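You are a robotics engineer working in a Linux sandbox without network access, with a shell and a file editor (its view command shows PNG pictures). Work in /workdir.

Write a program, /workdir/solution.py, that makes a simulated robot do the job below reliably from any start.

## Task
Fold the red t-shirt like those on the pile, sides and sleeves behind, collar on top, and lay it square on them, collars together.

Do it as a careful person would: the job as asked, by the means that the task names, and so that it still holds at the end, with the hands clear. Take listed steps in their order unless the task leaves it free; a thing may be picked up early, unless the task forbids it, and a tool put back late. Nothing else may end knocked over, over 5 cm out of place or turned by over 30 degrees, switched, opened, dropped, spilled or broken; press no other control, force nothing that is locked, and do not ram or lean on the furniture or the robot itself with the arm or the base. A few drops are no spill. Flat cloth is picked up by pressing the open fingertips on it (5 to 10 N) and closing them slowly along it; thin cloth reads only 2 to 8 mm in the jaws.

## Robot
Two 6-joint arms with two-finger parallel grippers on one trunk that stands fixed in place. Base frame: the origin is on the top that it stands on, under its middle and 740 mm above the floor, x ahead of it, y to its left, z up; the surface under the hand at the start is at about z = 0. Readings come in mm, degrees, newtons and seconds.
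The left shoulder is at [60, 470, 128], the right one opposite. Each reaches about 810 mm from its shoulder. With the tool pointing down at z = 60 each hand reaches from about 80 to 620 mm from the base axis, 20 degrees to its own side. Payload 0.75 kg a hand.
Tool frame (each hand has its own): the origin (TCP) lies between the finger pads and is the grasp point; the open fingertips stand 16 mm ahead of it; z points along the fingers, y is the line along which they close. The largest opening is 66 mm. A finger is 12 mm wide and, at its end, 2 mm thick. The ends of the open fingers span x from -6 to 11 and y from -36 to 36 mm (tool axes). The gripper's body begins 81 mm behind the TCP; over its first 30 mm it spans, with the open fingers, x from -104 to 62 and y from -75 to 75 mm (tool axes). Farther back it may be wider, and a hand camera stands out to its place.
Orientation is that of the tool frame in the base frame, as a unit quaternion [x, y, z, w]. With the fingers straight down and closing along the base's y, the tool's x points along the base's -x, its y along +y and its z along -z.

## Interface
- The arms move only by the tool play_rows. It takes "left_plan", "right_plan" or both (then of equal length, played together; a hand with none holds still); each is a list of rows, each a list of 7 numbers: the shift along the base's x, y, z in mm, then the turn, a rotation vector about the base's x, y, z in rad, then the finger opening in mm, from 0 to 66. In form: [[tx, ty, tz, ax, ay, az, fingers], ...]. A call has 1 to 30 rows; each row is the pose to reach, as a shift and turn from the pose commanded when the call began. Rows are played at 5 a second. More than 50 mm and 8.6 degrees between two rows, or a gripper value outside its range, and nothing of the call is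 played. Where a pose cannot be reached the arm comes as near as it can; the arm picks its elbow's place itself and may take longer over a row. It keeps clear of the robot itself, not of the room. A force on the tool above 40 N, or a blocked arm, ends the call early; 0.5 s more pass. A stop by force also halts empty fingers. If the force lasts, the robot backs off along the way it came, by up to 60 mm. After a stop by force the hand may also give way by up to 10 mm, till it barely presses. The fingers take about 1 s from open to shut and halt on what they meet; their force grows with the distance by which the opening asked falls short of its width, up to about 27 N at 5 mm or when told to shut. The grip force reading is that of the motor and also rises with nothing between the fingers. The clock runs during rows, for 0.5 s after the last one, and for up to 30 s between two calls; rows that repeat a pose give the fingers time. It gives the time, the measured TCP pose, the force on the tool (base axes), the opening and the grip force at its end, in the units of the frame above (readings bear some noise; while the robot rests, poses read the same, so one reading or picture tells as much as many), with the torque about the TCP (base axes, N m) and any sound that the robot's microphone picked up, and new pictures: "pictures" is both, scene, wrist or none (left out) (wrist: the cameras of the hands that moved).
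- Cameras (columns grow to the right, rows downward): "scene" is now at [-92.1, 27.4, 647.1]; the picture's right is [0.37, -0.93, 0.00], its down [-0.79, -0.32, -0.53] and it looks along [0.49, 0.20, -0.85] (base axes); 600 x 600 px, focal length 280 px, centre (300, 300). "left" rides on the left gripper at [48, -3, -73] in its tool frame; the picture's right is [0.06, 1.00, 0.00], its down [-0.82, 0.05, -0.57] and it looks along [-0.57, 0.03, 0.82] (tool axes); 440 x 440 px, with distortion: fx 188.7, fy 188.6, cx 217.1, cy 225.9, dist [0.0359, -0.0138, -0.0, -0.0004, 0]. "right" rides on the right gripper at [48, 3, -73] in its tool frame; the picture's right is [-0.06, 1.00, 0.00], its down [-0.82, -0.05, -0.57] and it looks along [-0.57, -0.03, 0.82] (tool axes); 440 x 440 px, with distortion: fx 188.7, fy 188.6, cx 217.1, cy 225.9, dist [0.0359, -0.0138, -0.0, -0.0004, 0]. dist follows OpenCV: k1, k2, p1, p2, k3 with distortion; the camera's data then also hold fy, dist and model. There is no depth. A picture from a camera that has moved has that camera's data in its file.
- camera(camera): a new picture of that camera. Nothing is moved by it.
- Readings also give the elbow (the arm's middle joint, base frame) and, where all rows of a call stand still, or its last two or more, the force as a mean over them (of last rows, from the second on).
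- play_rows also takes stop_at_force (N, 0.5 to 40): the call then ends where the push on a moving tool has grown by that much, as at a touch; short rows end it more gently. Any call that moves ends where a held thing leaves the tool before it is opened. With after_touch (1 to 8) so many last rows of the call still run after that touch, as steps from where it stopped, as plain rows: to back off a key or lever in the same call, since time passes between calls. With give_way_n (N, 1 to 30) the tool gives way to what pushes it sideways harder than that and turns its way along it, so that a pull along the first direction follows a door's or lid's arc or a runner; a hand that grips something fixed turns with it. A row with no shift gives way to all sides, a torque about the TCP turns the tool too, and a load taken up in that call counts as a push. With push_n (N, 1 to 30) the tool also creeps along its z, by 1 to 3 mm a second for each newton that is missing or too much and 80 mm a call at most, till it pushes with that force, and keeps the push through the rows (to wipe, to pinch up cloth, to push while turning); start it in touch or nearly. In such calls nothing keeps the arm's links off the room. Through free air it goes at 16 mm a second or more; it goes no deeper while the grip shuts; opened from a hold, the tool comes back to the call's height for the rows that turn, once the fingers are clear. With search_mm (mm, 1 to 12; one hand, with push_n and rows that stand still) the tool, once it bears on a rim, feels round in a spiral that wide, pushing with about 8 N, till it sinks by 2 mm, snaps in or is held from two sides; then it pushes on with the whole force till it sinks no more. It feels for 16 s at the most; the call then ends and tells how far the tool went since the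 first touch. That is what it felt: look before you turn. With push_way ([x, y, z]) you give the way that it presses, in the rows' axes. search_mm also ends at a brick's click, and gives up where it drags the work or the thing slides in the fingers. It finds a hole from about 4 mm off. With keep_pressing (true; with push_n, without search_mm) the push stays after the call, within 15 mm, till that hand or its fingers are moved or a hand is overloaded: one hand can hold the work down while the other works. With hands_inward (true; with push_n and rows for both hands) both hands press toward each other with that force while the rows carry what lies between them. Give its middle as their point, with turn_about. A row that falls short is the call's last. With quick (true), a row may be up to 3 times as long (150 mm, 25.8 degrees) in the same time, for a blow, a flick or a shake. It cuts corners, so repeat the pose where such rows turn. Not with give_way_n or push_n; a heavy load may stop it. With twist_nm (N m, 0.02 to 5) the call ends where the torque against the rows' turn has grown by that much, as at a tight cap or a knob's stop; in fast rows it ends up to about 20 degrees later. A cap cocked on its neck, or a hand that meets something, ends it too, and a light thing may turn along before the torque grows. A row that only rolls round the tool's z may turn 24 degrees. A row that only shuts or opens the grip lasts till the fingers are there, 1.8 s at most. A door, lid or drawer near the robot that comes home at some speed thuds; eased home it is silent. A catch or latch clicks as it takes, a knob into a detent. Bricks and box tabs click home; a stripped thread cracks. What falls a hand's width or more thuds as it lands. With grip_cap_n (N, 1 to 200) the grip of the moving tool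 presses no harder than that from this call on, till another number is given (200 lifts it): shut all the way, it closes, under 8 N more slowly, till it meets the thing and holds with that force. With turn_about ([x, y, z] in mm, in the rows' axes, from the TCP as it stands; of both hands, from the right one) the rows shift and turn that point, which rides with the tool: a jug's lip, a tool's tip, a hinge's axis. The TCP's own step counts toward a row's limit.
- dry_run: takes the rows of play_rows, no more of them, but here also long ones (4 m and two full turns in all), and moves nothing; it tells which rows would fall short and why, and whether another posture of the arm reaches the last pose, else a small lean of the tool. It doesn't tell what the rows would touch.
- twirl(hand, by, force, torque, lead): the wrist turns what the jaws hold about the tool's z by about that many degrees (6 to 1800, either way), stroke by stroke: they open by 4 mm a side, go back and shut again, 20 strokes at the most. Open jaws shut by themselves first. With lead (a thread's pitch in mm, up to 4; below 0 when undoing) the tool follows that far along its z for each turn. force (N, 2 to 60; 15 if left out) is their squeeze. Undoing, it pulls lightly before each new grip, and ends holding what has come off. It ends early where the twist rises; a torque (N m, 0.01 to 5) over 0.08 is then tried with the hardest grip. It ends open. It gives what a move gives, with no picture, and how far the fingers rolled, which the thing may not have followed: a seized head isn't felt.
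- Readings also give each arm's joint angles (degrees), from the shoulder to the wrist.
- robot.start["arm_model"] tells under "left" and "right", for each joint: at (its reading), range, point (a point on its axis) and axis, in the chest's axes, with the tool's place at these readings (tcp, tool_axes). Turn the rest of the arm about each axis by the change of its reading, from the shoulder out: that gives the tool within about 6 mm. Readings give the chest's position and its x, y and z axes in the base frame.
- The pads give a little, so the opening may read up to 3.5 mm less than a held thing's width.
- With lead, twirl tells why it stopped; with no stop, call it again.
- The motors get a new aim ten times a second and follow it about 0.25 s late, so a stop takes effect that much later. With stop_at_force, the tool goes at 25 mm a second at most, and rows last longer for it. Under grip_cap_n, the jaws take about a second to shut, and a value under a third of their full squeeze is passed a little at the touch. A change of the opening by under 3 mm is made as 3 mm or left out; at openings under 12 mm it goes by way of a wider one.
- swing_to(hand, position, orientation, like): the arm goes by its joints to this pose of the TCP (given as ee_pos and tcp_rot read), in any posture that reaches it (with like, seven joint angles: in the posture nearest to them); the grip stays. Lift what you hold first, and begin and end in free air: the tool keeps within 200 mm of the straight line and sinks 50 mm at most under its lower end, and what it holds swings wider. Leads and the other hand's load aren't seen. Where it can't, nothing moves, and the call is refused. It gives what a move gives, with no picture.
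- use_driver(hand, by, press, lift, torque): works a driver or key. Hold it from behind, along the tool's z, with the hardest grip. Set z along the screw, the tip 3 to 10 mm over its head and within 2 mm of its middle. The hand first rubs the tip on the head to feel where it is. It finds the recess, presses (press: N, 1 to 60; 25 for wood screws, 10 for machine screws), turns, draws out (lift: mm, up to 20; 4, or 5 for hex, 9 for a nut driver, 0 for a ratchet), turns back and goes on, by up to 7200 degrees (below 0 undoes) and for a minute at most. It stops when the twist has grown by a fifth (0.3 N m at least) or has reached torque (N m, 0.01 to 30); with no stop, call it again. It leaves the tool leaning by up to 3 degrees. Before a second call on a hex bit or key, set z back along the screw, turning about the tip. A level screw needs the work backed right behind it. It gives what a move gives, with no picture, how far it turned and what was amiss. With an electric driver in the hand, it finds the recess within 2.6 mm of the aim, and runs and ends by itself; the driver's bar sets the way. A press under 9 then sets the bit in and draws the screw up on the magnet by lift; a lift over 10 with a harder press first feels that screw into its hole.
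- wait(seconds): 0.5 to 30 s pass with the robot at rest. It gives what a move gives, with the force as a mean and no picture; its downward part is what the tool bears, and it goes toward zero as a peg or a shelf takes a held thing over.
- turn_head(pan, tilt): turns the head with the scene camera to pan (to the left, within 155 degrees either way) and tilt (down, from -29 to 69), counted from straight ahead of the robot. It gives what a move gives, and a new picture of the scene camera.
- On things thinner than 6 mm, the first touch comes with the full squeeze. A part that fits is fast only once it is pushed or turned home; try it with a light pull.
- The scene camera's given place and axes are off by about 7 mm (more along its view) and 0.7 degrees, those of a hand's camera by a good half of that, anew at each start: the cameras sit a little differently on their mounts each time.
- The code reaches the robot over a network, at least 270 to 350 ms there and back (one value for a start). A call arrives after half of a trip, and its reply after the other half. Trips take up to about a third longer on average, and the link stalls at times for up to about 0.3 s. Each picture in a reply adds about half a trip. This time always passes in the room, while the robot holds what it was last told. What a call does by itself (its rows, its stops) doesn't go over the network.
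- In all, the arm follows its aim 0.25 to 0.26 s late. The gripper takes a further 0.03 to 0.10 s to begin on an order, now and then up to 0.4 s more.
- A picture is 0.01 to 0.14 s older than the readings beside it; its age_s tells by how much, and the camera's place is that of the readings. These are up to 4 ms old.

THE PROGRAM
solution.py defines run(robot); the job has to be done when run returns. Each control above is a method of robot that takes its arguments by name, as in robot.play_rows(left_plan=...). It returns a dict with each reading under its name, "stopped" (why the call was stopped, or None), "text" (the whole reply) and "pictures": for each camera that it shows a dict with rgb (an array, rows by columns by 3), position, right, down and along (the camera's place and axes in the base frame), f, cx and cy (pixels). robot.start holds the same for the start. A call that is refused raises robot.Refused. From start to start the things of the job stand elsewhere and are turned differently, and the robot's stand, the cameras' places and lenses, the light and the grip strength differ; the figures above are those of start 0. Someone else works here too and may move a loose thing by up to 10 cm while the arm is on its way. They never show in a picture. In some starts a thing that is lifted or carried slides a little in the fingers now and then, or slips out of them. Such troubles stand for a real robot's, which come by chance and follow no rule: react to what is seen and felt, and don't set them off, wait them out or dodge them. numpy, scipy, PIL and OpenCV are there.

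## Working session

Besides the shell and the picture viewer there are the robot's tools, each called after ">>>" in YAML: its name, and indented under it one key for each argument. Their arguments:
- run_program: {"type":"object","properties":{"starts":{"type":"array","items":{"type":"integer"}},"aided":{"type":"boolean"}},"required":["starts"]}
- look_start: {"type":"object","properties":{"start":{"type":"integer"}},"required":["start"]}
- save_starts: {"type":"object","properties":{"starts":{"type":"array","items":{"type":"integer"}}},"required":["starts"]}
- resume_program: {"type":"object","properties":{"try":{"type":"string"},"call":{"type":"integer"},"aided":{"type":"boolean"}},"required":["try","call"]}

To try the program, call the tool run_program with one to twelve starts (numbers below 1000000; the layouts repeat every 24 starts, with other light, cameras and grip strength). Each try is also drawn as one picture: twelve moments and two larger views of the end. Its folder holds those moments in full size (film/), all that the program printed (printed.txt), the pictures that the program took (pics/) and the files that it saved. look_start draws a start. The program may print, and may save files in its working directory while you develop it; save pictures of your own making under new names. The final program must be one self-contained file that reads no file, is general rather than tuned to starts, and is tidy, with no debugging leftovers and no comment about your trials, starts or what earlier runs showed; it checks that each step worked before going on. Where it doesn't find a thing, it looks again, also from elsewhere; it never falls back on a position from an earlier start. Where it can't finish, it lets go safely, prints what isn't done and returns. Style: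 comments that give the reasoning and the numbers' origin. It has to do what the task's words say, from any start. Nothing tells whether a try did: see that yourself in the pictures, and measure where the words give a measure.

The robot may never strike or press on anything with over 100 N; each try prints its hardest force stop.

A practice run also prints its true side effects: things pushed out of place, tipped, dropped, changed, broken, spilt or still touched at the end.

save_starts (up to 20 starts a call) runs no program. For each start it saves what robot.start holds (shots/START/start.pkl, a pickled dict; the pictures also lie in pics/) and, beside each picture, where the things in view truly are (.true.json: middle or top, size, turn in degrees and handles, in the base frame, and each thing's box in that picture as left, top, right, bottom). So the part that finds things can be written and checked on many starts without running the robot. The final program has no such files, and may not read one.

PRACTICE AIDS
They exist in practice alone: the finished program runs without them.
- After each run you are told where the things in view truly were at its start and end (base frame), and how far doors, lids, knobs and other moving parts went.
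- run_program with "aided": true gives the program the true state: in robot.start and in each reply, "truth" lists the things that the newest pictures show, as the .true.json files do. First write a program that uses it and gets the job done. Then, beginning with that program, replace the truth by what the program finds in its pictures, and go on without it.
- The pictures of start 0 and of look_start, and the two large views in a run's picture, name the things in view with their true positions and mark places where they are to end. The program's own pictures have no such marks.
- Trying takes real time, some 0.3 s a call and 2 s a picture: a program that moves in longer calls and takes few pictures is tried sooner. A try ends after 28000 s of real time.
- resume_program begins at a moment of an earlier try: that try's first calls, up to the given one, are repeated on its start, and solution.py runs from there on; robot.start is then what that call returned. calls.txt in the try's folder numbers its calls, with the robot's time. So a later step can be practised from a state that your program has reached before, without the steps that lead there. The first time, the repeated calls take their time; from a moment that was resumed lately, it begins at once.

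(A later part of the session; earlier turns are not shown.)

```bash
cd /workdir; cat src/e_skills.py src/f_spread.py
```

```text
# ---------------------------------------------------------------- seeing and taking hold

HEAD = dict(pan=15, tilt=55)   # shows the table from the left arm's foot to the pile
OTHER_HEAD_POSES = (15, 55), (-20, 62), (50, 58), (10, 69)
PARKED = {LEFT: (250, 590, 210), RIGHT: (230, -430, 210)}   # out of the head camera's way
TRAVEL_HEIGHT = 125   # over the heap, the pile and the bowl
HOVER = 40            # near enough to aim, far enough to see round the fingers
HANDS_APART = 22
PRESS = 6             # N
USUAL_BEARING = {LEFT: -45, RIGHT: 65}   # from the arms' feet to the middle of the table


class Grip:
    """A place to pinch. The jaws close along `closing`, give or take `slack` degrees.
    `line` is the way in the cloth that will run from the right hand to the left, along
    `heading`. The cloth lies `thick` on a `floor`. `width` is how much of its edge is used
    to find the place again. A new try goes farther `inward`."""

    def __init__(self, spot, closing, line, inward, slack=20, gap=40, floor=0, thick=6, width=45, heading=90,
                 both_plies=False):
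        self.spot, self.closing, self.slack, self.gap = np.array(spot, float), closing, slack, gap
        self.inward, self.floor, self.thick, self.width, self.both_plies = way(inward), floor, thick, width, both_plies
        self.turn = wrap(heading - line)
        self.line = heading - self.turn

    @classmethod
    def on(cls, corner, hand, floor=0):
        inward = azimuth(corner.inward)
        inset = 45 if floor else 18   # on the pile, no fingertip may go down beside the shirt
        return cls(corner.point + inset * corner.inward, inward, inward + 90 + 90 * SIDE[hand], inward,
                   slack=48, gap=48, floor=floor, thick=16 if floor else 6, width=35)


class Worker:
    """Looks, pinches and lets go. Places are as the head camera sees them."""

    def __init__(self, robot):
        self.robot, self.arms = robot, Arms(robot)
        self.table = self.pile = None
        self.sightings, self.failed_starts = [], 0
        self.twist = {}   # each hand's yaw less the heading of the line between the holds

    def picture(self, name='scene'):
        pictures = self.arms.reply.get('pictures') or {}
        return pictures.get(name) or self.robot.camera(camera=name)['pictures'][name]

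    def look(self, height=3.0):
        return View(self.picture(), height, self.table)

    def look_for(self, what, find):
        """What `find` makes of a picture; the head turns elsewhere till it makes something."""
        found = find(self.picture())
        if not found:
            for pan, tilt in OTHER_HEAD_POSES:
                found = found or find(self.robot.turn_head(pan=pan, tilt=tilt)['pictures']['scene'])
            self.arms.reply = self.robot.turn_head(**HEAD)
        if not found:
            raise Setback(what + ' is nowhere to be seen')
        return found

    def survey(self):
        self.arms.reply = self.robot.turn_head(**HEAD)
        self.table = Table(View(self.picture()))
        self.arms.wall = self.table.far
        self.stand_back()
        self.pile = self.look_for('the pile', lambda camera: find_pile(camera, self.table, 5))
        log('table', self.table.near, self.table.far, 'pile', self.pile.origin.round(), round(self.pile.angle))

    def from_pile(self, spot):
        return -cv2.pointPolygonTest(self.pile.place(FOLDED).astype(np.float32), tuple(map(float, spot[:2])), True)

    def shift(self, hand, spot):
        """Arm and head camera disagree by up to 25 mm. This is what the hands' cameras have
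        shown of that so far, carried over to spot: a share common to both arms, a share of
        each arm, and one that changes over the table."""
        def alike(hand_a, a, hand_b, b):
            return 80 + (hand_a == hand_b) * (50 + 70 * math.exp(-(dist(a, b) / 260) ** 2 / 2))
        if not self.sightings:
            return np.zeros(2)
        among = [[alike(*a[:2], *b[:2]) for b in self.sightings] for a in self.sightings]
        weights = np.linalg.solve(among + 12 * np.eye(len(among)), [alike(hand, spot, *s[:2]) for s in self.sightings])
        return weights @ [s[2] for s in self.sightings]

    def aim(self, hand, spot, z):
        return at(np.asarray(spot)[:2] + self.shift(hand, spot), z)

    def place_of(self, hand):
        tip = self.arms.pose(hand).tip
        return at(tip[:2] - self.shift(hand, tip), tip[2])

    def span(self):
        return float(np.linalg.norm(self.place_of(LEFT) - self.place_of(RIGHT)))

    def pinch_poses(self, hand, grip):
        """The poses for a grip, each with its drawback, best first. Both fingertips must
        meet the cloth together, so the hand leans about the line of closing and barely along it."""
        if grip.floor == 0 and self.from_pile(grip.spot) < 35:
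            return []
        tip = self.aim(hand, grip.spot, grip.floor)
        heading = bearing(hand, tip)
        swings = np.array([[about, along] for about in range(-56, 57, 7) for along in (-12, -6, 0, 6, 12)])
        found = []
        for turn in np.linspace(-grip.slack, grip.slack, 3 + 2 * int(grip.slack / 12)):
            for side in (90, -90):
                yaw = heading + wrap(grip.closing + turn + side - heading)
                rolls = abs(yaw - heading), abs(yaw + grip.turn - USUAL_BEARING[hand])
                if max(rolls) > MAX_ROLL:
                    continue
                leans = swings @ [way(yaw), way(yaw + 90)]
                spares, rooms = Pose(hand, tip, yaw).margins(leans, self.arms.wall)
                for (about, along), lean, spare, room in zip(swings, leans, spares, rooms):
                    if spare > 0 and room > LEAST_ROOM:
                        drawback = (0.6 * abs(turn) + abs(about) + 0.5 * along ** 2 + 2 * max(0, 30 - room)
                                    + 0.05 * rolls[0] + 0.15 * rolls[1] + 0.5 * max(0, rolls[1] - 115))
                        found.append((drawback, Pose(hand, tip, yaw, lean, grip.gap)))
        return sorted(found, key=lambda pair: pair[0])

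    def choose_poses(self, grips):
        """The best poses for the grips in which the hands keep clear of each other."""
        options = [self.pinch_poses(h, grips[h])[:260] if h in grips else [(0, self.arms.pose(h))] for h in HANDS]
        if not all(options):
            return None
        left, right = (np.array([pose.balls() for _, pose in found]) for found in options)
        gaps = norms(left[:, None, :, None] - right[None, :, None]) - HAND_BALLS[:, 3] - HAND_BALLS[:, 3:]
        drawbacks = np.add.outer(*([drawback for drawback, _ in found] for found in options))
        drawbacks[gaps.min((2, 3)) < HANDS_APART] = np.inf
        best = np.unravel_index(np.argmin(drawbacks), drawbacks.shape)
        return {h: found[k][1] for h, found, k in zip(HANDS, options, best) if h in grips} if drawbacks[best] < np.inf else None

    def travel(self, poses, pictures=None):
        """Up, round the arms' feet and down to the poses."""
        high = max([TRAVEL_HEIGHT] + [p.tip[2] for p in poses.values()])
        up = {h: to(by=[0, 0, max(0, TRAVEL_HEIGHT - self.arms.pose(h).tip[2])]) for h in poses}
        goal = lambda p, z: to(at(p.tip, z), p.yaw, p.lean, p.gap)
        return self.arms.move(Leg(up), Leg({h: goal(p, high) for h, p in poses.items()}, 600, swing=True),
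                              Leg({h: goal(p, p.tip[2]) for h, p in poses.items()}, 400), pictures=pictures)

    def stand_back(self):
        """Parks the empty hands, and sees whether the pile is still where it was."""
        for _ in range(2):
            if self.travel({h: Pose(h, PARKED[h], bearing(h, PARKED[h]), gap=48) for h in HANDS}, 'scene'):
                break
        self.pile = find_pile(self.picture(), self.table, 2.5) or self.pile

    def pinch(self, view, grips, tries=3):
        """Pinches the cloth of the view with each hand that has a grip, one after the other."""
        poses = self.choose_poses(grips)
        if not poses:
            log('no poses', {h: (g.spot.round().tolist(), round(g.closing), round(g.turn), round(self.from_pile(g.spot)), sorted({round(p.yaw) for _, p in self.pinch_poses(h, g)})) for h, g in grips.items()})
            raise Setback('the hands cannot reach the cloth')
        hover = {h: p.moved([0, 0, HOVER + grips[h].thick - 6]) for h, p in poses.items()}
        if not self.travel(hover, 'wrist'):
            raise Setback('the way to the cloth was not free')
        for hand, grip in grips.items():
            for again in range(tries):
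                if again:
                    self.let_go(hand)
                    grip.spot += 5 * grip.inward
                self.press_and_shut(view, grip, poses[hand], PRESS + 1.5 * again)
                if self.arms.holds(hand) and (not grip.both_plies or self.arms.holds_both_plies(hand)):
                    break
            if not self.arms.holds(hand):
                raise Setback('the fingers shut on nothing')
            self.twist[hand] = poses[hand].yaw - grip.line

    def press_and_shut(self, view, grip, pose, force):
        hand = pose.hand
        close = View(self.picture(hand), grip.floor + grip.thick / 2, self.table)
        shift = register(view, close, grip.spot, self.shift(hand, grip.spot), grip.width)
        log('pinch', hand, grip.spot.round(), 'closing', round(grip.closing), 'yaw', round(pose.yaw), pose.lean.round(), 'guess', self.shift(hand, grip.spot).round(), 'shift', None if shift is None else shift.round())
        snap_pinch(view, close, grip, pose, shift)
        if shift is None:
            raise Setback('the cloth is not where it was seen')
        self.sightings.append((hand, grip.spot.copy(), shift))
        above = lambda z: Leg({hand: to(at(grip.spot + shift, grip.floor + grip.thick / 2 + z), pose.yaw, pose.lean, grip.gap)})
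        # The last millimetres are left to the creep of push_n, so that the tips land softly.
        self.arms.move(above(26), above(17), above(11), Leg(rows=6), Leg({hand: to(gap=0)}), Leg(),
                       push_n=force, push_way=[0, 0, -1])
        state(self, 'pinched', hand)
        if V('firm', 0) and self.arms.holds(hand) and self.arms.reply[hand + '_finger_force'] < 14: self.arms.move(Leg({hand: to(by=[0, 0, 3], gap=0)}, rows=2), grip_cap_n=V('firm', 0)); state(self, 'pinched firm', hand)

    def let_go(self, *hands):
        """A leaning hand opens without its lower finger sinking, and draws back along
        the fingers, so that it does not scoop the cloth up again."""
        gap = 36
        turns = {h: self.arms.pose(h).rotation() for h in hands}
        self.arms.move(Leg({h: to(by=[0, 0, gap / 2 * abs(turn.apply([0, 1, 0])[2])], gap=gap) for h, turn in turns.items()}),
                       Leg({h: to(by=turn.apply([0, 0, -55])) for h, turn in turns.items()}, 160))

    def put_down(self):
        """After a setback: lowers what still hangs to the free middle of the table, and lets go."""
        carriers = [h for h in HANDS if self.arms.holds(h) and self.place_of(h)[2] > 110]
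        self.let_go(*(h for h in HANDS if h not in carriers[:1]))
        for hand in carriers[:1]:
            other = OTHER[hand]
            self.travel({other: Pose(other, PARKED[other], bearing(other, PARKED[other]), gap=48)})
            self.arms.move(Leg({hand: to([300, 110, 470])}, 250), Leg({hand: to([330, 220, 70])}, 250))
            self.let_go(hand)
        self.stand_back()

    def check_hold(self, *hands):
        if not all(self.arms.holds(h) for h in hands):
            raise Setback('the cloth slipped out')

    def carry(self, *legs, pictures=None):
        """A move with the cloth in both hands."""
        if not self.arms.move(*legs, pictures=pictures):
            raise Setback('the hands were held up')
        self.check_hold(LEFT, RIGHT)

    def both(self, middle, heading, span, z, tilt=0):
        """Goals for the hands as the ends of a line that runs from the right one to the left.
        The fingers tilt toward the line's right (ahead, if it runs along y); the wrists splay
        apart, and then the tilt gives, as far as it takes to keep the hands off each other."""
        for share, splay in itertools.product((1, 0.6, 0.2), range(0, 41, 5)):
            goals = {}
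            for hand, height in zip(HANDS, np.broadcast_to(z, 2)):
                outward = SIDE[hand] * way(heading)
                goals[hand] = to(self.aim(hand, np.asarray(middle)[:2] + span / 2 * outward, height),
                                 heading + self.twist[hand], share * tilt * way(heading - 90) - splay * outward)
            left, right = (self.arms.goal_pose(self.arms.pose(h), goals[h]) for h in HANDS)
            if left.gap_to(right) > HANDS_APART:
                break
        return goals

    def line(self):
        """The middle and the heading of the line between the hands."""
        left, right = (self.place_of(h)[:2] for h in HANDS)
        return (left + right) / 2, 90 + wrap(azimuth(left - right) - 90)


# ---------------------------------------------------------------- spreading the shirt

def best_corners(view):
    """The likeliest true corners of the shirt. A cuff shows as a straight 100 mm between two
    corners; its upper one is the sharper and has the longer edge beside it."""
    found = corners(view)
    ranked = []
    for before, corner, after in zip(found[-1:] + found[:-1], found, found[1:] + found[:1]):
        score = min(corner.bend, 90) + 0.3 * min(*corner.sides, 60)
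        for mate, side in ((before, 0), (after, 1)):
            span = dist(corner.point, mate.point)
            if 84 < span < 112 and corner.sides[side] > 0.85 * span and min(corner.bend, mate.bend) > 50:
                score += 60 + 0.2 * min(corner.sides[1 - side], 50)
        ranked.append((score, corner))
    return [corner for _, corner in sorted(ranked, key=lambda pair: -pair[0])]


def find_top(view, sides):
    """The best fit of the collar and one shoulder with its sleeve: its error, side and frame."""
    fits = []
    for side in sides:
        matcher = Matcher(view.cloth, view.known, (SHIRT_TOP * [1, side])[::side])
        frame = matcher.search()
        if frame:
            fits.append((matcher.cost(frame), side, frame))
    error, side, frame = min(fits, key=lambda fit: fit[0], default=(Matcher.FAR, 0, None))
    if frame: log('top', frame.origin.round(), round(frame.angle), side, round(error, 1)); snap('top', view, frame.place(SHIRT_TOP * [1, side]))
    return error, side, frame


def find_hem(view):
    """The frame of the hem if it lies open on the near side, else None."""
    matcher = Matcher(view.cloth, view.known, SHIRT_HEM)
    frame = matcher.search()
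    if frame: log('hem', frame.origin.round(), round(frame.angle), round(matcher.cost(frame), 1)); snap('hem', view, frame.place(SHIRT_HEM))
    return frame if frame and abs(frame.angle) < 25 and matcher.cost(frame) < 3.4 else None


def shows_print(view, frame):
    """Whether half of the sun on the chest (3000 mm^2 and more) shows where it belongs."""
    return (view.yellow & (norms(GRID - frame.place(PRINT)) < 60)).sum() * CELL ** 2 > 1500


def sleeve_tip(frame, side):
    return Corner(frame.place(SLEEVE_TIP * [1, side]), np.array([0.23, -0.97 * side]) @ frame.axes)


def beside_left_foot(x):
    """How far left the left hand can work at this x: 195 mm from its arm's foot."""
    return SHOULDER[LEFT][1] - math.sqrt(max(0, 195 ** 2 - (x - SHOULDER[LEFT][0]) ** 2))


# The first side is held at the ends of its crease, a little outside it, as the fold rolls in.
HEM_HOLD, SHOULDER_HOLD = np.array([LENGTH - 18, -HEM_CREASE - 3]), np.array([50, -SHOULDER_CREASE - 7])


class Spreader(Worker):
    def take_first(self, view, hand, found, tries=2, floor=0):
        """Pinches the first of these corners that the hand can reach."""
        grips = (Grip.on(corner, hand, floor) for corner in found)
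        grip = next((grip for grip in grips if self.choose_poses({hand: grip})), None)
        if grip is None:
            raise Setback('no corner of the shirt is within reach')
        self.pinch(view, {hand: grip}, tries)

    def take_any_corner(self):
        def with_corners(camera):
            view = View(camera, table=self.table)
            return view if corners(view) else None
        view, floor = self.look_for('the red shirt', with_corners), 0
        if self.from_pile(GRID[view.cloth].mean(0)) < 0:
            view, floor = View(view.camera, PILE_HEIGHT + 10, self.table), PILE_HEIGHT
        found = best_corners(view)
        # After a pinch that failed, the next corner gets its turn.
        first = self.failed_starts % max(1, len(found))
        self.failed_starts += 1
        self.take_first(view, LEFT, found[first:] + found[:first], 1, floor)
        self.failed_starts = 0

    def trail(self):
        """Hangs the shirt from the left hand, so that it untangles, and trails it out over
        the table; the right hand takes the tip, where the farthest corner comes to lie."""
        pile = self.pile.place(FOLDED).max(0)
        x, y = max(310, min(self.table.far - 200, pile[0] + 60)), max(-20, pile[1] + 30)
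        yaw = wrap(self.twist[LEFT] + 90, 180) - 55
        self.arms.move(Leg({LEFT: to(by=[0, 0, 130])}, 300),
                       Leg({LEFT: to([260, 220, 440], yaw + 30)}, 400, swing=True),
                       Leg({LEFT: to([x, y, 560], yaw)}, 300), Leg(rows=2),
                       Leg({LEFT: to([x, y + 25, 460])}, 200),
                       Leg({LEFT: to([(2 * x + 275) / 3, y + 170, 420], yaw + 20)}, 300),
                       Leg({LEFT: to([(x + 550) / 3, 380, 250])}, 300),
                       Leg({LEFT: to([275, 480, 130])}, 250), pictures='scene')
        state(self, 'trailed', LEFT)
        self.check_hold(LEFT)
        self.twist[LEFT] = -90
        view, held = self.look(), self.place_of(LEFT)
        snap('trail', view)
        # The other sleeve tends to fall on the far side of the tip.
        tips = sorted(corners(view), key=lambda c: -dist(c.point, held) - 0.5 * c.point[0])
        self.take_first(view, RIGHT, [c for c in tips if dist(c.point, held) > 280])

    def hang(self, middle, span, heading=90, height=400):
        """Lifts the line between the hands and brings it there."""
        here, first = self.line()
        slack = min(span, self.span()) - 10
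        self.carry(Leg(self.both(here, first, slack, [max(self.place_of(h)[2] + 40, 150) for h in HANDS]), 200),
                   Leg(self.both((2 * here + middle) / 3, (2 * first + heading) / 3, slack, 330), 280, taut=True),
                   Leg(self.both(middle, heading, span, height), 220, taut=True), Leg(rows=2))

    def lay_away(self, span):
        """Lays the hanging shirt down away from the robot, so that its lowest part lies near."""
        y = np.clip(self.pile.place(FOLDED)[:, 1].max() + 215, 135, 200)
        near = 190 + max(0, y - 160)
        far = min(near + 275, self.table.far - 65)
        self.hang(np.array([near, y]), span)
        self.carry(Leg(self.both([near, y], 90, span, 345), 150), Leg(self.both([far - 25, y], 90, span, 120), 250),
                   Leg(self.both([far, y], 90, span, 80), 150), pictures='scene')
        state(self, 'away %.0f' % span, LEFT, RIGHT)

    def lay_toward(self, span):
        """Lays it down toward the robot. The right hand stays well above the pile."""
        far = min(self.table.far - 60, 530)
        near = np.clip(self.table.far - 390, 130, 210)
        y = beside_left_foot(near) - span / 2
        self.hang(np.array([far - 30, y]), span)
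        self.carry(Leg(self.both([far, y], 90, span, 350), 150), Leg(self.both([near + 30, y], 90, span, [80, 115]), 250),
                   Leg(self.both([near, y], 90, span, [40, 85]), 150), pictures='scene')
        state(self, 'toward %.0f' % span, LEFT, RIGHT)

    def open_hem(self):
        """Lays the shirt out and takes its lowest corner, till it has hung by both sleeves."""
        span = self.span() + 35
        for _ in range(5):
            self.lay_away(min(span, 435))
            view = self.look()
            hem = find_hem(view)
            if hem:
                return view, hem
            error, side, top = find_top(view, (1, -1))
            hand, found = RIGHT, sorted(corners(view), key=lambda c: c.point[0])[:2]
            if error < 2.9:
                found = [sleeve_tip(top, side)]
                hand = min(HANDS, key=lambda h: dist(self.place_of(h), found[0].point))
            self.let_go(hand)
            self.take_first(view, hand, found)
            span = 435 if error < 2.9 else self.span() + 45
        raise Setback('the shirt did not open')

    def open_top(self):
        """Held by a sleeve and the hem's other end, the shirt lays its free shoulder out flat."""
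        for span in (425, 440, 410):
            self.lay_toward(span)
            view = self.look()
            error, _, top = find_top(view, [1])
            if error < 3 or error < 4.5 and shows_print(view, top):
                return view, top
        raise Setback('the collar did not come to lie open')

    def take_crease(self, view, hand, spot, axis, skew=0):
        """Moves the hand's hold to an end of the crease; axis runs from hem to collar."""
        self.let_go(hand)
        inward = axis + 180 * (hand == LEFT)
        self.pinch(view, {hand: Grip(spot, axis + 90 + skew, axis, inward, width=65, both_plies=True)})

    def spread(self):
        """From any heap to a hold by both ends of one side's crease, pinched from the chest's side."""
        self.take_any_corner()
        for _ in range(3):
            self.trail()
            view, hem = self.open_hem()
            self.take_crease(view, RIGHT, hem.place([LENGTH - HEM_HOLD[0], HEM_HOLD[1]]), hem.angle)
            view, top = self.open_top()
            if shows_print(view, top):
                # The jaws follow the shoulder's slope, so that both tips are well on the cloth.
                return self.take_crease(view, LEFT, top.place(SHOULDER_HOLD * MIRROR), top.angle + 180, skew=-12)
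            # With the other sleeve in the left hand it will come out the other way up.
            log('WRONG WAY UP')
            self.let_go(LEFT, RIGHT)
            self.stand_back()
            self.take_first(self.look(), LEFT, [sleeve_tip(top, 1)])
        raise Setback('the shirt did not turn over')
```

```bash
cd /workdir; cat src/g_fold.py src/y_debug.py src/z_exp.py; cat tools/build.sh
```

```text
# ---------------------------------------------------------------- folding

MARKS = np.array([70, 150, 230, 310, 390])   # where the width is measured, down from the neck
CREASES = np.interp(MARKS, [28, LENGTH], [SHOULDER_CREASE, HEM_CREASE])
HEM_BITE = 30   # how much of the hem is taken in the jaws


class Folder(Spreader):
    def see(self, shape, guess, height, max_error, what):
        """Finds a shape at or near its expected frame; someone may have moved the shirt."""
        view = self.look(height)
        if not view.cloth.any():
            raise Setback('the shirt is out of sight')
        matcher = Matcher(view.cloth, view.known, shape)
        moved = GRID[blobs(view.cloth)[0]].mean(0) - GRID[paint(guess.place(shape))].mean(0)
        guesses = [guess] + [Frame(guess.origin + moved, guess.angle + turn) for turn in (-12, 0, 12)]
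        frame = min((matcher.polish(matcher.polish(f)) for f in guesses), key=matcher.cost)
        log('see', what, frame.origin.round(), round(frame.angle), 'from', guess.origin.round(), round(guess.angle), round(matcher.cost(frame), 1), extent(view.cloth, frame, 1, MARKS).T.tolist(), extent(view.cloth, frame, 0, [-60, 0, 60]).T.tolist())
        snap(what.replace(' ', '_'), view, frame.place(shape), box=(600, -60, 540, -200))
        state(self, 'seen')
        if matcher.cost(frame) > max_error:
            raise Setback(what + ' did not come out right')
        return view, frame

    def best_place(self, shape, hold, angles, wish, usable=lambda frame: True):
        """The frame in which a shape keeps clear of pile, pole, wall and the left arm's foot,
        with room for the left hand at its hold; wish gives the further cost of places."""
        from_pile = -depth_inside(paint(self.pile.place(FOLDED)))
        shape = resample(shape, 30)
        holds = square_grid(240, 8) + [200, 260]
        short = lambda need, have: np.maximum(0, need - have.reshape(len(holds), -1).min(1))
        best = []
        for angle in angles:
            turned = Frame([0, 0], angle)
            place = lambda p: holds[:, None] + turned.place(np.reshape(p, (-1, 2)) - hold)
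            points = place(shape)
            cost = (4 * short(45, sample(from_pile, points)) + 3 * short(80, norms(points))
                    + 3 * short(130, norms(points - SHOULDER[LEFT][:2])) + 4 * short(200, norms(holds - SHOULDER[LEFT][:2]))
                    + 2 * short(55, self.table.far - points[..., 0]) + 0.15 * short(110, self.table.far - points[..., 0])
                    + 4 * short(30, points[..., 0] - self.table.near) + wish(place, angle))
            best.append((cost.min(), Frame(holds[np.argmin(cost)] - turned.place(hold), angle)))
        frames = [frame for _, frame in sorted(best, key=lambda pair: pair[0])]
        return next(filter(usable, frames), frames[0])

    def lay_first_side(self):
        """Held by the ends of its crease, the first side hangs folded; drawn down toward the
        robot, the shirt comes to lie on its chest with that side on top."""
        span = dist(HEM_HOLD, SHOULDER_HOLD) + 18   # the soft arms need so much more to draw it taut
        frame = self.best_place(ONE_SIDE_IN, SHOULDER_HOLD, range(-112, -79, 4), lambda place, angle: (
            0.15 * norms(place([220, 0])[:, 0] - [280, 180]) + 0.3 * abs(angle + 92)))
        left, right = frame.place([SHOULDER_HOLD, HEM_HOLD])
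        middle, heading = (left + right) / 2, azimuth(left - right)
        normal = way(heading - 90)
        depth = SLEEVE_TIP[1] - SHOULDER_HOLD[1] - 12
        # The sleeve lands too far and is drawn flat. At a near wall the line starts along it.
        sleeve = frame.place(SLEEVE_TIP) + 10 * normal
        first = heading if sleeve[0] < self.table.far - 110 else 90
        sleeve[0] = min(sleeve[0], self.table.far - 50)
        start = sleeve - ((HEM_HOLD[0] + SHOULDER_HOLD[0]) / 2 - SLEEVE_TIP[0]) * way(first)
        self.hang(start - 20 * normal, span, first, depth + 65)
        state(self, 'hung %.0f' % self.span(), LEFT, RIGHT)
        leg = lambda middle, heading, z, tilt, speed: Leg(self.both(middle, heading, span, z, tilt), speed, taut=True)
        self.carry(leg(start, first, depth + 40, 0, 80), leg(start - 15 * normal, first, depth + 5, 0, 120),
                   leg(middle + 65 * normal, heading, 70, 30, 220))
        self.carry(leg(middle + 30 * normal, heading, 22, 30, 120), leg(middle + 15 * normal, heading, 12, 30, 60))
        state(self, 'laid %.0f' % self.span(), LEFT, RIGHT)
        self.let_go(LEFT, RIGHT)
        return frame

    def see_first_side(self, guess):
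        view, frame = self.see(OPEN_SIDE, guess, 3, 4.8, 'the first side')
        if not np.abs(extent(view.cloth, frame, 1, MARKS)[:, 0] + CREASES).max() < 17:
            raise Setback('the first side is folded askew')
        return view, frame

    def fold_second_side(self, view, frame):
        """Turns the far side over by its sleeve and its hem."""
        holds = {RIGHT: [419, 139], LEFT: [118, 226]}
        self.pinch(view, {h: Grip(frame.place(p), frame.angle + 90, 90, frame.angle - 90, slack=50) for h, p in holds.items()})
        outward = frame.axes[1]
        # This crease makes up for half of what the first one is off.
        creases = CREASES + 0.5 * (CREASES + extent(view.cloth, frame, 1, MARKS)[:, 0])
        # The pinches draw the shirt 13 mm their way, and the sleeve's bend rolls in further.
        creases = {LEFT: creases[:2].mean() + V('sleeve_more', 14), RIGHT: creases[-1] + V('hem_more', 4)}
        legs = []
        for part in (0.15, 0.35, 0.5, 0.65, 0.85, 1):
            goals = {}
            for hand, (down, out) in holds.items():
                pose = self.arms.pose(hand)
                gathered = 6 + 14 * abs(way(pose.yaw + 90) @ outward)
                arm = out - creases[hand] - gathered
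                across = creases[hand] + arm * math.cos(math.pi * part) + gathered * (1 - part) ** 2
                z = 0.8 * arm * math.sin(math.pi * part) + (18 if hand == RIGHT else 28) * min(1, 2 * part)
                goals[hand] = to(self.aim(hand, frame.place([down, across]), z), lean=(1 - part) * pose.lean + part * 35 * outward)
            legs.append(Leg(goals, 160))
        self.carry(*legs[:-1])
        self.carry(legs[-1])
        state(self, 'flap', LEFT, RIGHT)
        self.let_go(LEFT, RIGHT)
        return Frame(frame.origin + 13 * outward, frame.angle)

    def see_strip(self, guess):
        view, frame = self.see(STRIP, guess, 8, 5.5, 'the second side')
        too_wide = np.diff(extent(view.cloth, frame, 1, MARKS))[:, 0] - 2 * CREASES
        if not (too_wide.max() < 22 and too_wide[:3].min() > -16):
            raise Setback('the sides are not folded to the width of the pile')
        return view, frame

    def end_grips(self, frame, down, sides, gap, thick, heading):
        """Grips near both corners of the far end, with the inner fingertips at `down`."""
        return {hand: Grip(frame.place([down + gap / 2, side - SIDE[hand] * 21]), frame.angle, frame.angle + 90, frame.angle + 180,
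                           slack=12, gap=gap, thick=thick, width=55, heading=heading)
                for hand, side in zip(HANDS, sides[::-1])}

    def hem_in_reach(self, frame, spare):
        return all(self.choose_poses(self.end_grips(Frame(frame.origin + off, frame.angle), LENGTH - HEM_BITE,
                                                    [-HEM_CREASE, HEM_CREASE], 40, 12, frame.angle + 90))
                   for off in ([spare, 0], [0, spare], [0, -spare]))

    def turn_strip(self, view, frame):
        """Both hands reach both ends of the strip only if it points ahead. Two fingertips press
        on it and slide it round, the hem away from the robot, drawing it a little taut."""
        spots = {LEFT: np.array([95, 15]), RIGHT: np.array([350, -35])}
        reach = lambda place, points: norms(place(points) - SHOULDER[RIGHT][:2]).max(1)
        goal = self.best_place(STRIP, [44, 57], range(-36, 1, 4), lambda place, angle: (
            0.5 * np.maximum(600, reach(place, [[44, -57], [427, -57]])) + 0.3 * abs(angle)
            + 2 * np.maximum(0, place([[427, -57], [427, 57]])[..., 0].max(1) - self.table.far + 104)
            + 0.3 * np.maximum(0, 70 - place([0, 0])[:, 0, 0])), lambda frame: self.hem_in_reach(frame, 10))
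        frames = [frame]
        for part in (1 / 3, 2 / 3):
            middle = (1 - part) * frame.place([220, 0]) + part * goal.place([220, 0])
            frames.append(self.best_place(STRIP, spots[LEFT], [frame.angle + part * (goal.angle - frame.angle)],
                                          lambda place, angle: 0.5 * norms(place([220, 0])[:, 0] - middle)))
        frames.append(goal)
        goals = lambda k, z: {h: to(self.aim(h, frames[k].place(spots[h] - [SIDE[h] * 2.5 * k, 0]), z[h]),
                                    frames[k].angle + 90 * (h == RIGHT), gap=0) for h in HANDS}
        if not self.travel({h: self.arms.goal_pose(self.arms.pose(h), g) for h, g in goals(0, {LEFT: 50, RIGHT: 40}).items()}):
            raise Setback('the way to the cloth was not free')
        press = dict(push_n=5, push_way=[0, 0, -1])
        for hand in HANDS:
            self.arms.move(Leg({hand: goals(0, {LEFT: 28, RIGHT: 20})[hand]}, 50), Leg(rows=7), **press)
        z = {h: self.place_of(h)[2] for h in HANDS}
        self.arms.move(*(Leg(goals(k, z), 110, taut=True) for k in (1, 2, 3)), **press)
        state(self, 'slid', LEFT, RIGHT)
        self.arms.move(Leg({h: to(by=[0, 0, 60]) for h in HANDS}, 150))
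        return goal

    def pinch_far_end(self, view, frame, bite, gap, thick, heading):
        """Gives the place in the cloth midway between the inner fingertips."""
        sides = extent(view.cloth, frame, 1, [extent(view.cloth, frame, 0, [0])[0, 1] - 45])[0]
        down = extent(view.cloth, frame, 0, sides + [21, -21])[:, 1].mean() - bite
        self.pinch(view, self.end_grips(frame, down, sides, gap, thick, heading))
        return down, sides.mean()

    def fold_in_half(self, view, frame):
        """Lays the hem on the shoulders, which makes the shirt as long as those on the pile."""
        heading = frame.angle + 90
        down, across = self.pinch_far_end(view, frame, HEM_BITE, 40, 12, heading)
        span, last = self.span() + 4, V('hem_at', 16) + HEM_BITE

        def leg(part, z, tilt, speed=180):
            return Leg(self.both(frame.place([down + part * (last - down), across * (1 - part)]), heading, span, z, tilt), speed)
        self.carry(leg(0.04, 50, 0, 120), leg(0.2, 125, 4), leg(0.45, 165, 14), leg(0.7, 145, 24), leg(0.88, 90, 30))
        self.carry(leg(0.97, 48, 33, 120), leg(1, 26, 33, 60))
        state(self, 'halved', LEFT, RIGHT)
        self.let_go(LEFT, RIGHT)
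        return Frame(frame.place([10, 0]), frame.angle)

    def see_package(self, guess):
        return self.see(FOLDED, guess, 15, 7, 'the half fold')

    def put_on_pile(self, view, frame):
        """Lifted by its fold and laid down toward the robot, the shirt turns over."""
        final = wrap(self.pile.angle + 180) + 90
        ends = extent(view.cloth, frame, 0, [-53, 53]).mean(0)
        middle = extent(view.cloth, frame, 1, [60, 110, 160]).mean()
        down, across = self.pinch_far_end(view, frame, V('bite', 30), V('fold_gap', 44), 24, final)
        span, hang = self.span() + 4, down - ends[0]
        # The collar lands a little too far and is drawn flat, till the middles match.
        last = down - ends.mean() + FOLDED_LENGTH / 2 + V('further', 4)
        first = last - hang - V('drag', 6)
        here = lambda back, z: self.both(frame.place([down - back, across]), frame.angle + 90, span, z)
        over = lambda part, z, tilt=0: self.both(self.pile.place([first + part * (last - first), middle - across]), final,
                                                 span, PILE_HEIGHT + z, tilt)
        self.carry(Leg(here(15, 70), 120), Leg(here(90, hang + 20), 160), Leg(here(90, hang + 105), 160),
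                   Leg(over(0, hang + 65), 150, taut=True, ease=True), Leg(over(0, hang + 35), 60), pictures='scene')
        state(self, 'lifted', LEFT, RIGHT)
        snap_raw('lifted', self.picture())
        tilt = V('final_lean', 35)
        self.carry(Leg(over(0, hang + 5), 60), Leg(over(0.3, 0.82 * hang, 0.3 * tilt), 110),
                   Leg(over(0.62, 0.56 * hang, 0.7 * tilt), 130), Leg(over(0.85, 0.34 * hang, tilt), 130))
        self.carry(Leg(over(0.96, 38, tilt), 100), Leg(over(1, V('final_z', 18), tilt), 60))
        state(self, 'placed %.0f %.0f' % (hang, last), LEFT, RIGHT)
        log('leans', [self.arms.pose(h).lean.round() for h in HANDS])
        self.let_go(LEFT, RIGHT)

    def check_on_pile(self):
        """Measures the shirt against the pile as it was seen before, with the task's tolerances."""
        view = self.look(PILE_HEIGHT + 15)
        sides = extent(view.cloth, self.pile, 1, np.arange(45, 195, 8))
        ends = extent(view.cloth, self.pile, 0, np.arange(-64, 65, 8))
        log('final', sides[[0, 8, 17]].T.tolist(), ends[[1, 8, 15]].T.tolist())
        snap('final', view, self.pile.place(FOLDED), around=self.pile.place([108, 0]))
        snap_wrist(self)
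        state(self, 'end')
        if np.isnan(sides).any() or np.isnan(ends).any():
            raise Setback('the shirt does not cover the pile')
        points = self.pile.local(outline(view.cloth))
        usual = np.array([[np.percentile(ends[:, 0], 15), np.median(ends[:, 1])], np.median(sides, axis=0)])
        utmost = np.array([points.min(0), points.max(0)]).T
        wanted = np.array([[0, FOLDED_LENGTH], [-FOLDED_WIDTH / 2, FOLDED_WIDTH / 2]])
        log('usual', (usual - wanted).round().tolist(), 'utmost', (utmost - usual).round().tolist())
        if np.abs(usual - wanted).max() > 22 or np.abs(np.diff(usual - wanted)).max() > 24:
            raise Setback('the shirt does not lie square on the pile')
        if np.abs(utmost - usual).max() > 16:
            raise Setback('something sticks out of the folded shirt')
        if not shows_print(view, self.pile):
            raise Setback('the chest is not on top')

    def step(self, see, act, frame):
        """Looks whether the last step worked, and does the next; again if it spoilt nothing."""
        for tries_left in (2, 1, 0):
            view, frame = see(frame)
            try:
                frame = act(view, frame)
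                self.stand_back()
                return frame
            except Setback as why:
                log('SETBACK in step', why)
                if not tries_left:
                    raise
                self.put_down()

    def fold(self):
        self.spread()
        frame = self.lay_first_side()
        self.stand_back()
        frame = self.step(self.see_first_side, self.fold_second_side, frame)
        for _ in range(2):
            frame = self.step(self.see_strip, self.turn_strip, frame)
            if self.hem_in_reach(self.see_strip(frame)[1], 0):
                break
        frame = self.step(self.see_strip, self.fold_in_half, frame)
        self.step(self.see_package, self.put_on_pile, frame)
        self.check_on_pile()


import time
LOG, T0, JOB, KEY, VARIANT, SNAPS = [], time.time(), None, 0, {}, [0]
def log(*a):
    line = ' '.join(str(x) for x in a)
    if JOB: line = '%5.1f #%d ' % (JOB.arms.reply['time_s'], JOB.calls) + line
    LOG.append(line)
    if JOB:
        with open('log.txt', 'a') as f: f.write(line + '\n')
def V(name, default):
    return VARIANT.get(name, default)
def state(job, tag, *hands):
    r = job.arms.reply
    t = [t for t in r.get('truth') or [] if t['name'].startswith('red')]
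    log(tag, 'real %.0f' % (time.time() - T0), *['%s %s F%s w%s/%s' % (h[0], job.place_of(h).round(), np.round(r[h + '_force']), r[h + '_grip_width'], r[h + '_finger_force']) for h in hands],
        *([np.array(t[0]['own_corners']).astype(int).tolist(), t[0]['neck'], t[0]['top_z']] if t and tag.split()[0] not in ('pinched',) else []))
    t = [t for t in r.get('truth') or [] if t['name'].startswith('folded blue')]
    if t:
        now = np.r_[t[0]['centre'][:2], t[0]['yaw']]
        if PILES and np.abs(now - PILES[-1]).max() > 1.5: log('PILE MOVED', now - PILES[-1], 'at', tag)
        PILES.append(now)
PILES = []
def _save(tag, im):
    SNAPS[0] += 1
    if JOB: cv2.imwrite('snap_%03d_%s.jpg' % (SNAPS[0], tag), np.ascontiguousarray(im[:, :, ::-1]), [cv2.IMWRITE_JPEG_QUALITY, 92])
def _draw(view, poly=None, dots=()):
    im = np.clip(view.rgb ** 0.8 * 200, 0, 255).astype(np.uint8); im[~view.seen] = 0
    if poly is not None:
        for p in resample(poly, 10): cv2.circle(im, tuple(int(v) for v in to_cell(p).round()), 0, (0, 255, 0), 1)
    for p in dots: cv2.circle(im, tuple(int(v) for v in to_cell(p).round()), 2, (0, 255, 255), -1)
    return im
def _crop(im, x1, x0, y1, y0):
    a, b = to_cell([x1, y1]).astype(int), to_cell([x0, y0]).astype(int)
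    return im[max(a[1], 0):b[1], max(a[0], 0):b[0]]
def snap(tag, view, poly=None, dots=(), box=(620, 20, 540, -200), around=None):
    if around is not None: box = (around[0] + 160, around[0] - 160, around[1] + 160, around[1] - 160)
    _save(tag, _crop(_draw(view, poly, dots), *box))
def snap_wrist(job):
    _save('wrist', job.robot.camera(camera='right')['pictures']['right']['rgb'])
def snap_raw(tag, camera):
    _save('raw' + tag, camera['rgb'][90:480, 110:520])
def snap_pinch(view, close, grip, pose, shift):
    ends = lambda c: [c + s * grip.gap / 2 * way(pose.yaw + 90) for s in (-1, 1)]
    cut = lambda im, c: cv2.getRectSubPix(im, (110, 110), tuple(float(v) for v in to_cell(c)))
    c = grip.spot + (0 if shift is None else shift)
    _save('pinch' + pose.hand[0], np.vstack([cut(_draw(view, dots=ends(grip.spot)), grip.spot), cut(_draw(close, dots=ends(c)), c)]))
class Counted:
    def __init__(s, robot, job): s.robot, s.job, s.start, s.Refused = robot, job, robot.start, robot.Refused
    def __getattr__(s, name):
        def call(**kw):
            r = getattr(s.robot, name)(**kw); s.job.calls += 1
            with open('texts.txt', 'a') as f: f.write('--- %d %s\n%s\n' % (s.job.calls, name, '\n'.join(l for l in r['text'].split('\n') if not l.startswith(('left_', 'right_', 'chest', 'head', 'time_s')))[:600]))
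            return r
        return call
def setup(job):
    global JOB, KEY
    JOB = job; job.calls = 0
    job.robot = job.arms.robot = Counted(job.robot, job)
    t = [t for t in job.robot.start.get('truth') or [] if t['name'].startswith('red')]
    if t:
        n = min(range(24), key=lambda n: dist(HEAPS[n], t[0]['centre']))
        KEY = ORDER.index(n) if n in ORDER else n
        log('layout', n, 'key', KEY)
ORDER = [0, 1, 3, 4, 6, 7, 8, 9, 10, 13, 16, 17]
HEAPS = [[222, 184], [90, 149], [51, 211], [169, 197], [93, 211], [141, 243], [129, 221], [105, 160], [74, 167], [22, 209], [144, 50], [174, 90], [120, 107], [56, 166], [110, 143], [112, 170], [15, 179], [243, 183], [92, 149], [81, 205], [12, 156], [101, 155], [152, 136], [85, 159]]


MAX_ATTEMPTS, MAX_SECONDS = 3, 260


def run(robot):
    job = Folder(robot)
    setup(job)
    VARIANT.update(firm=[0, 200, 30][KEY % 3], final_lean=[35, 50][KEY % 2], bite=[30, 30, 24, 24][KEY % 4], fold_gap=[44, 44, 38, 38][KEY % 4])
    VARIANT.update(globals().get('FORCE', {}))
    log(VARIANT)
    job.survey()
    for attempt in range(MAX_ATTEMPTS):
        try:
            job.fold()
            print('done', job.arms.reply['time_s'], attempt)
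            return
        except Setback as why:
            log('SETBACK', why)
            print(why, end='; ')
            job.put_down()
            if job.arms.reply['time_s'] > MAX_SECONDS:
                break
    print('NOT DONE')
#!/bin/bash
cd /workdir; cat src/[a-y]_*.py src/${1:-z_exp.py} > solution.py; python3 -m py_compile solution.py && echo built
```

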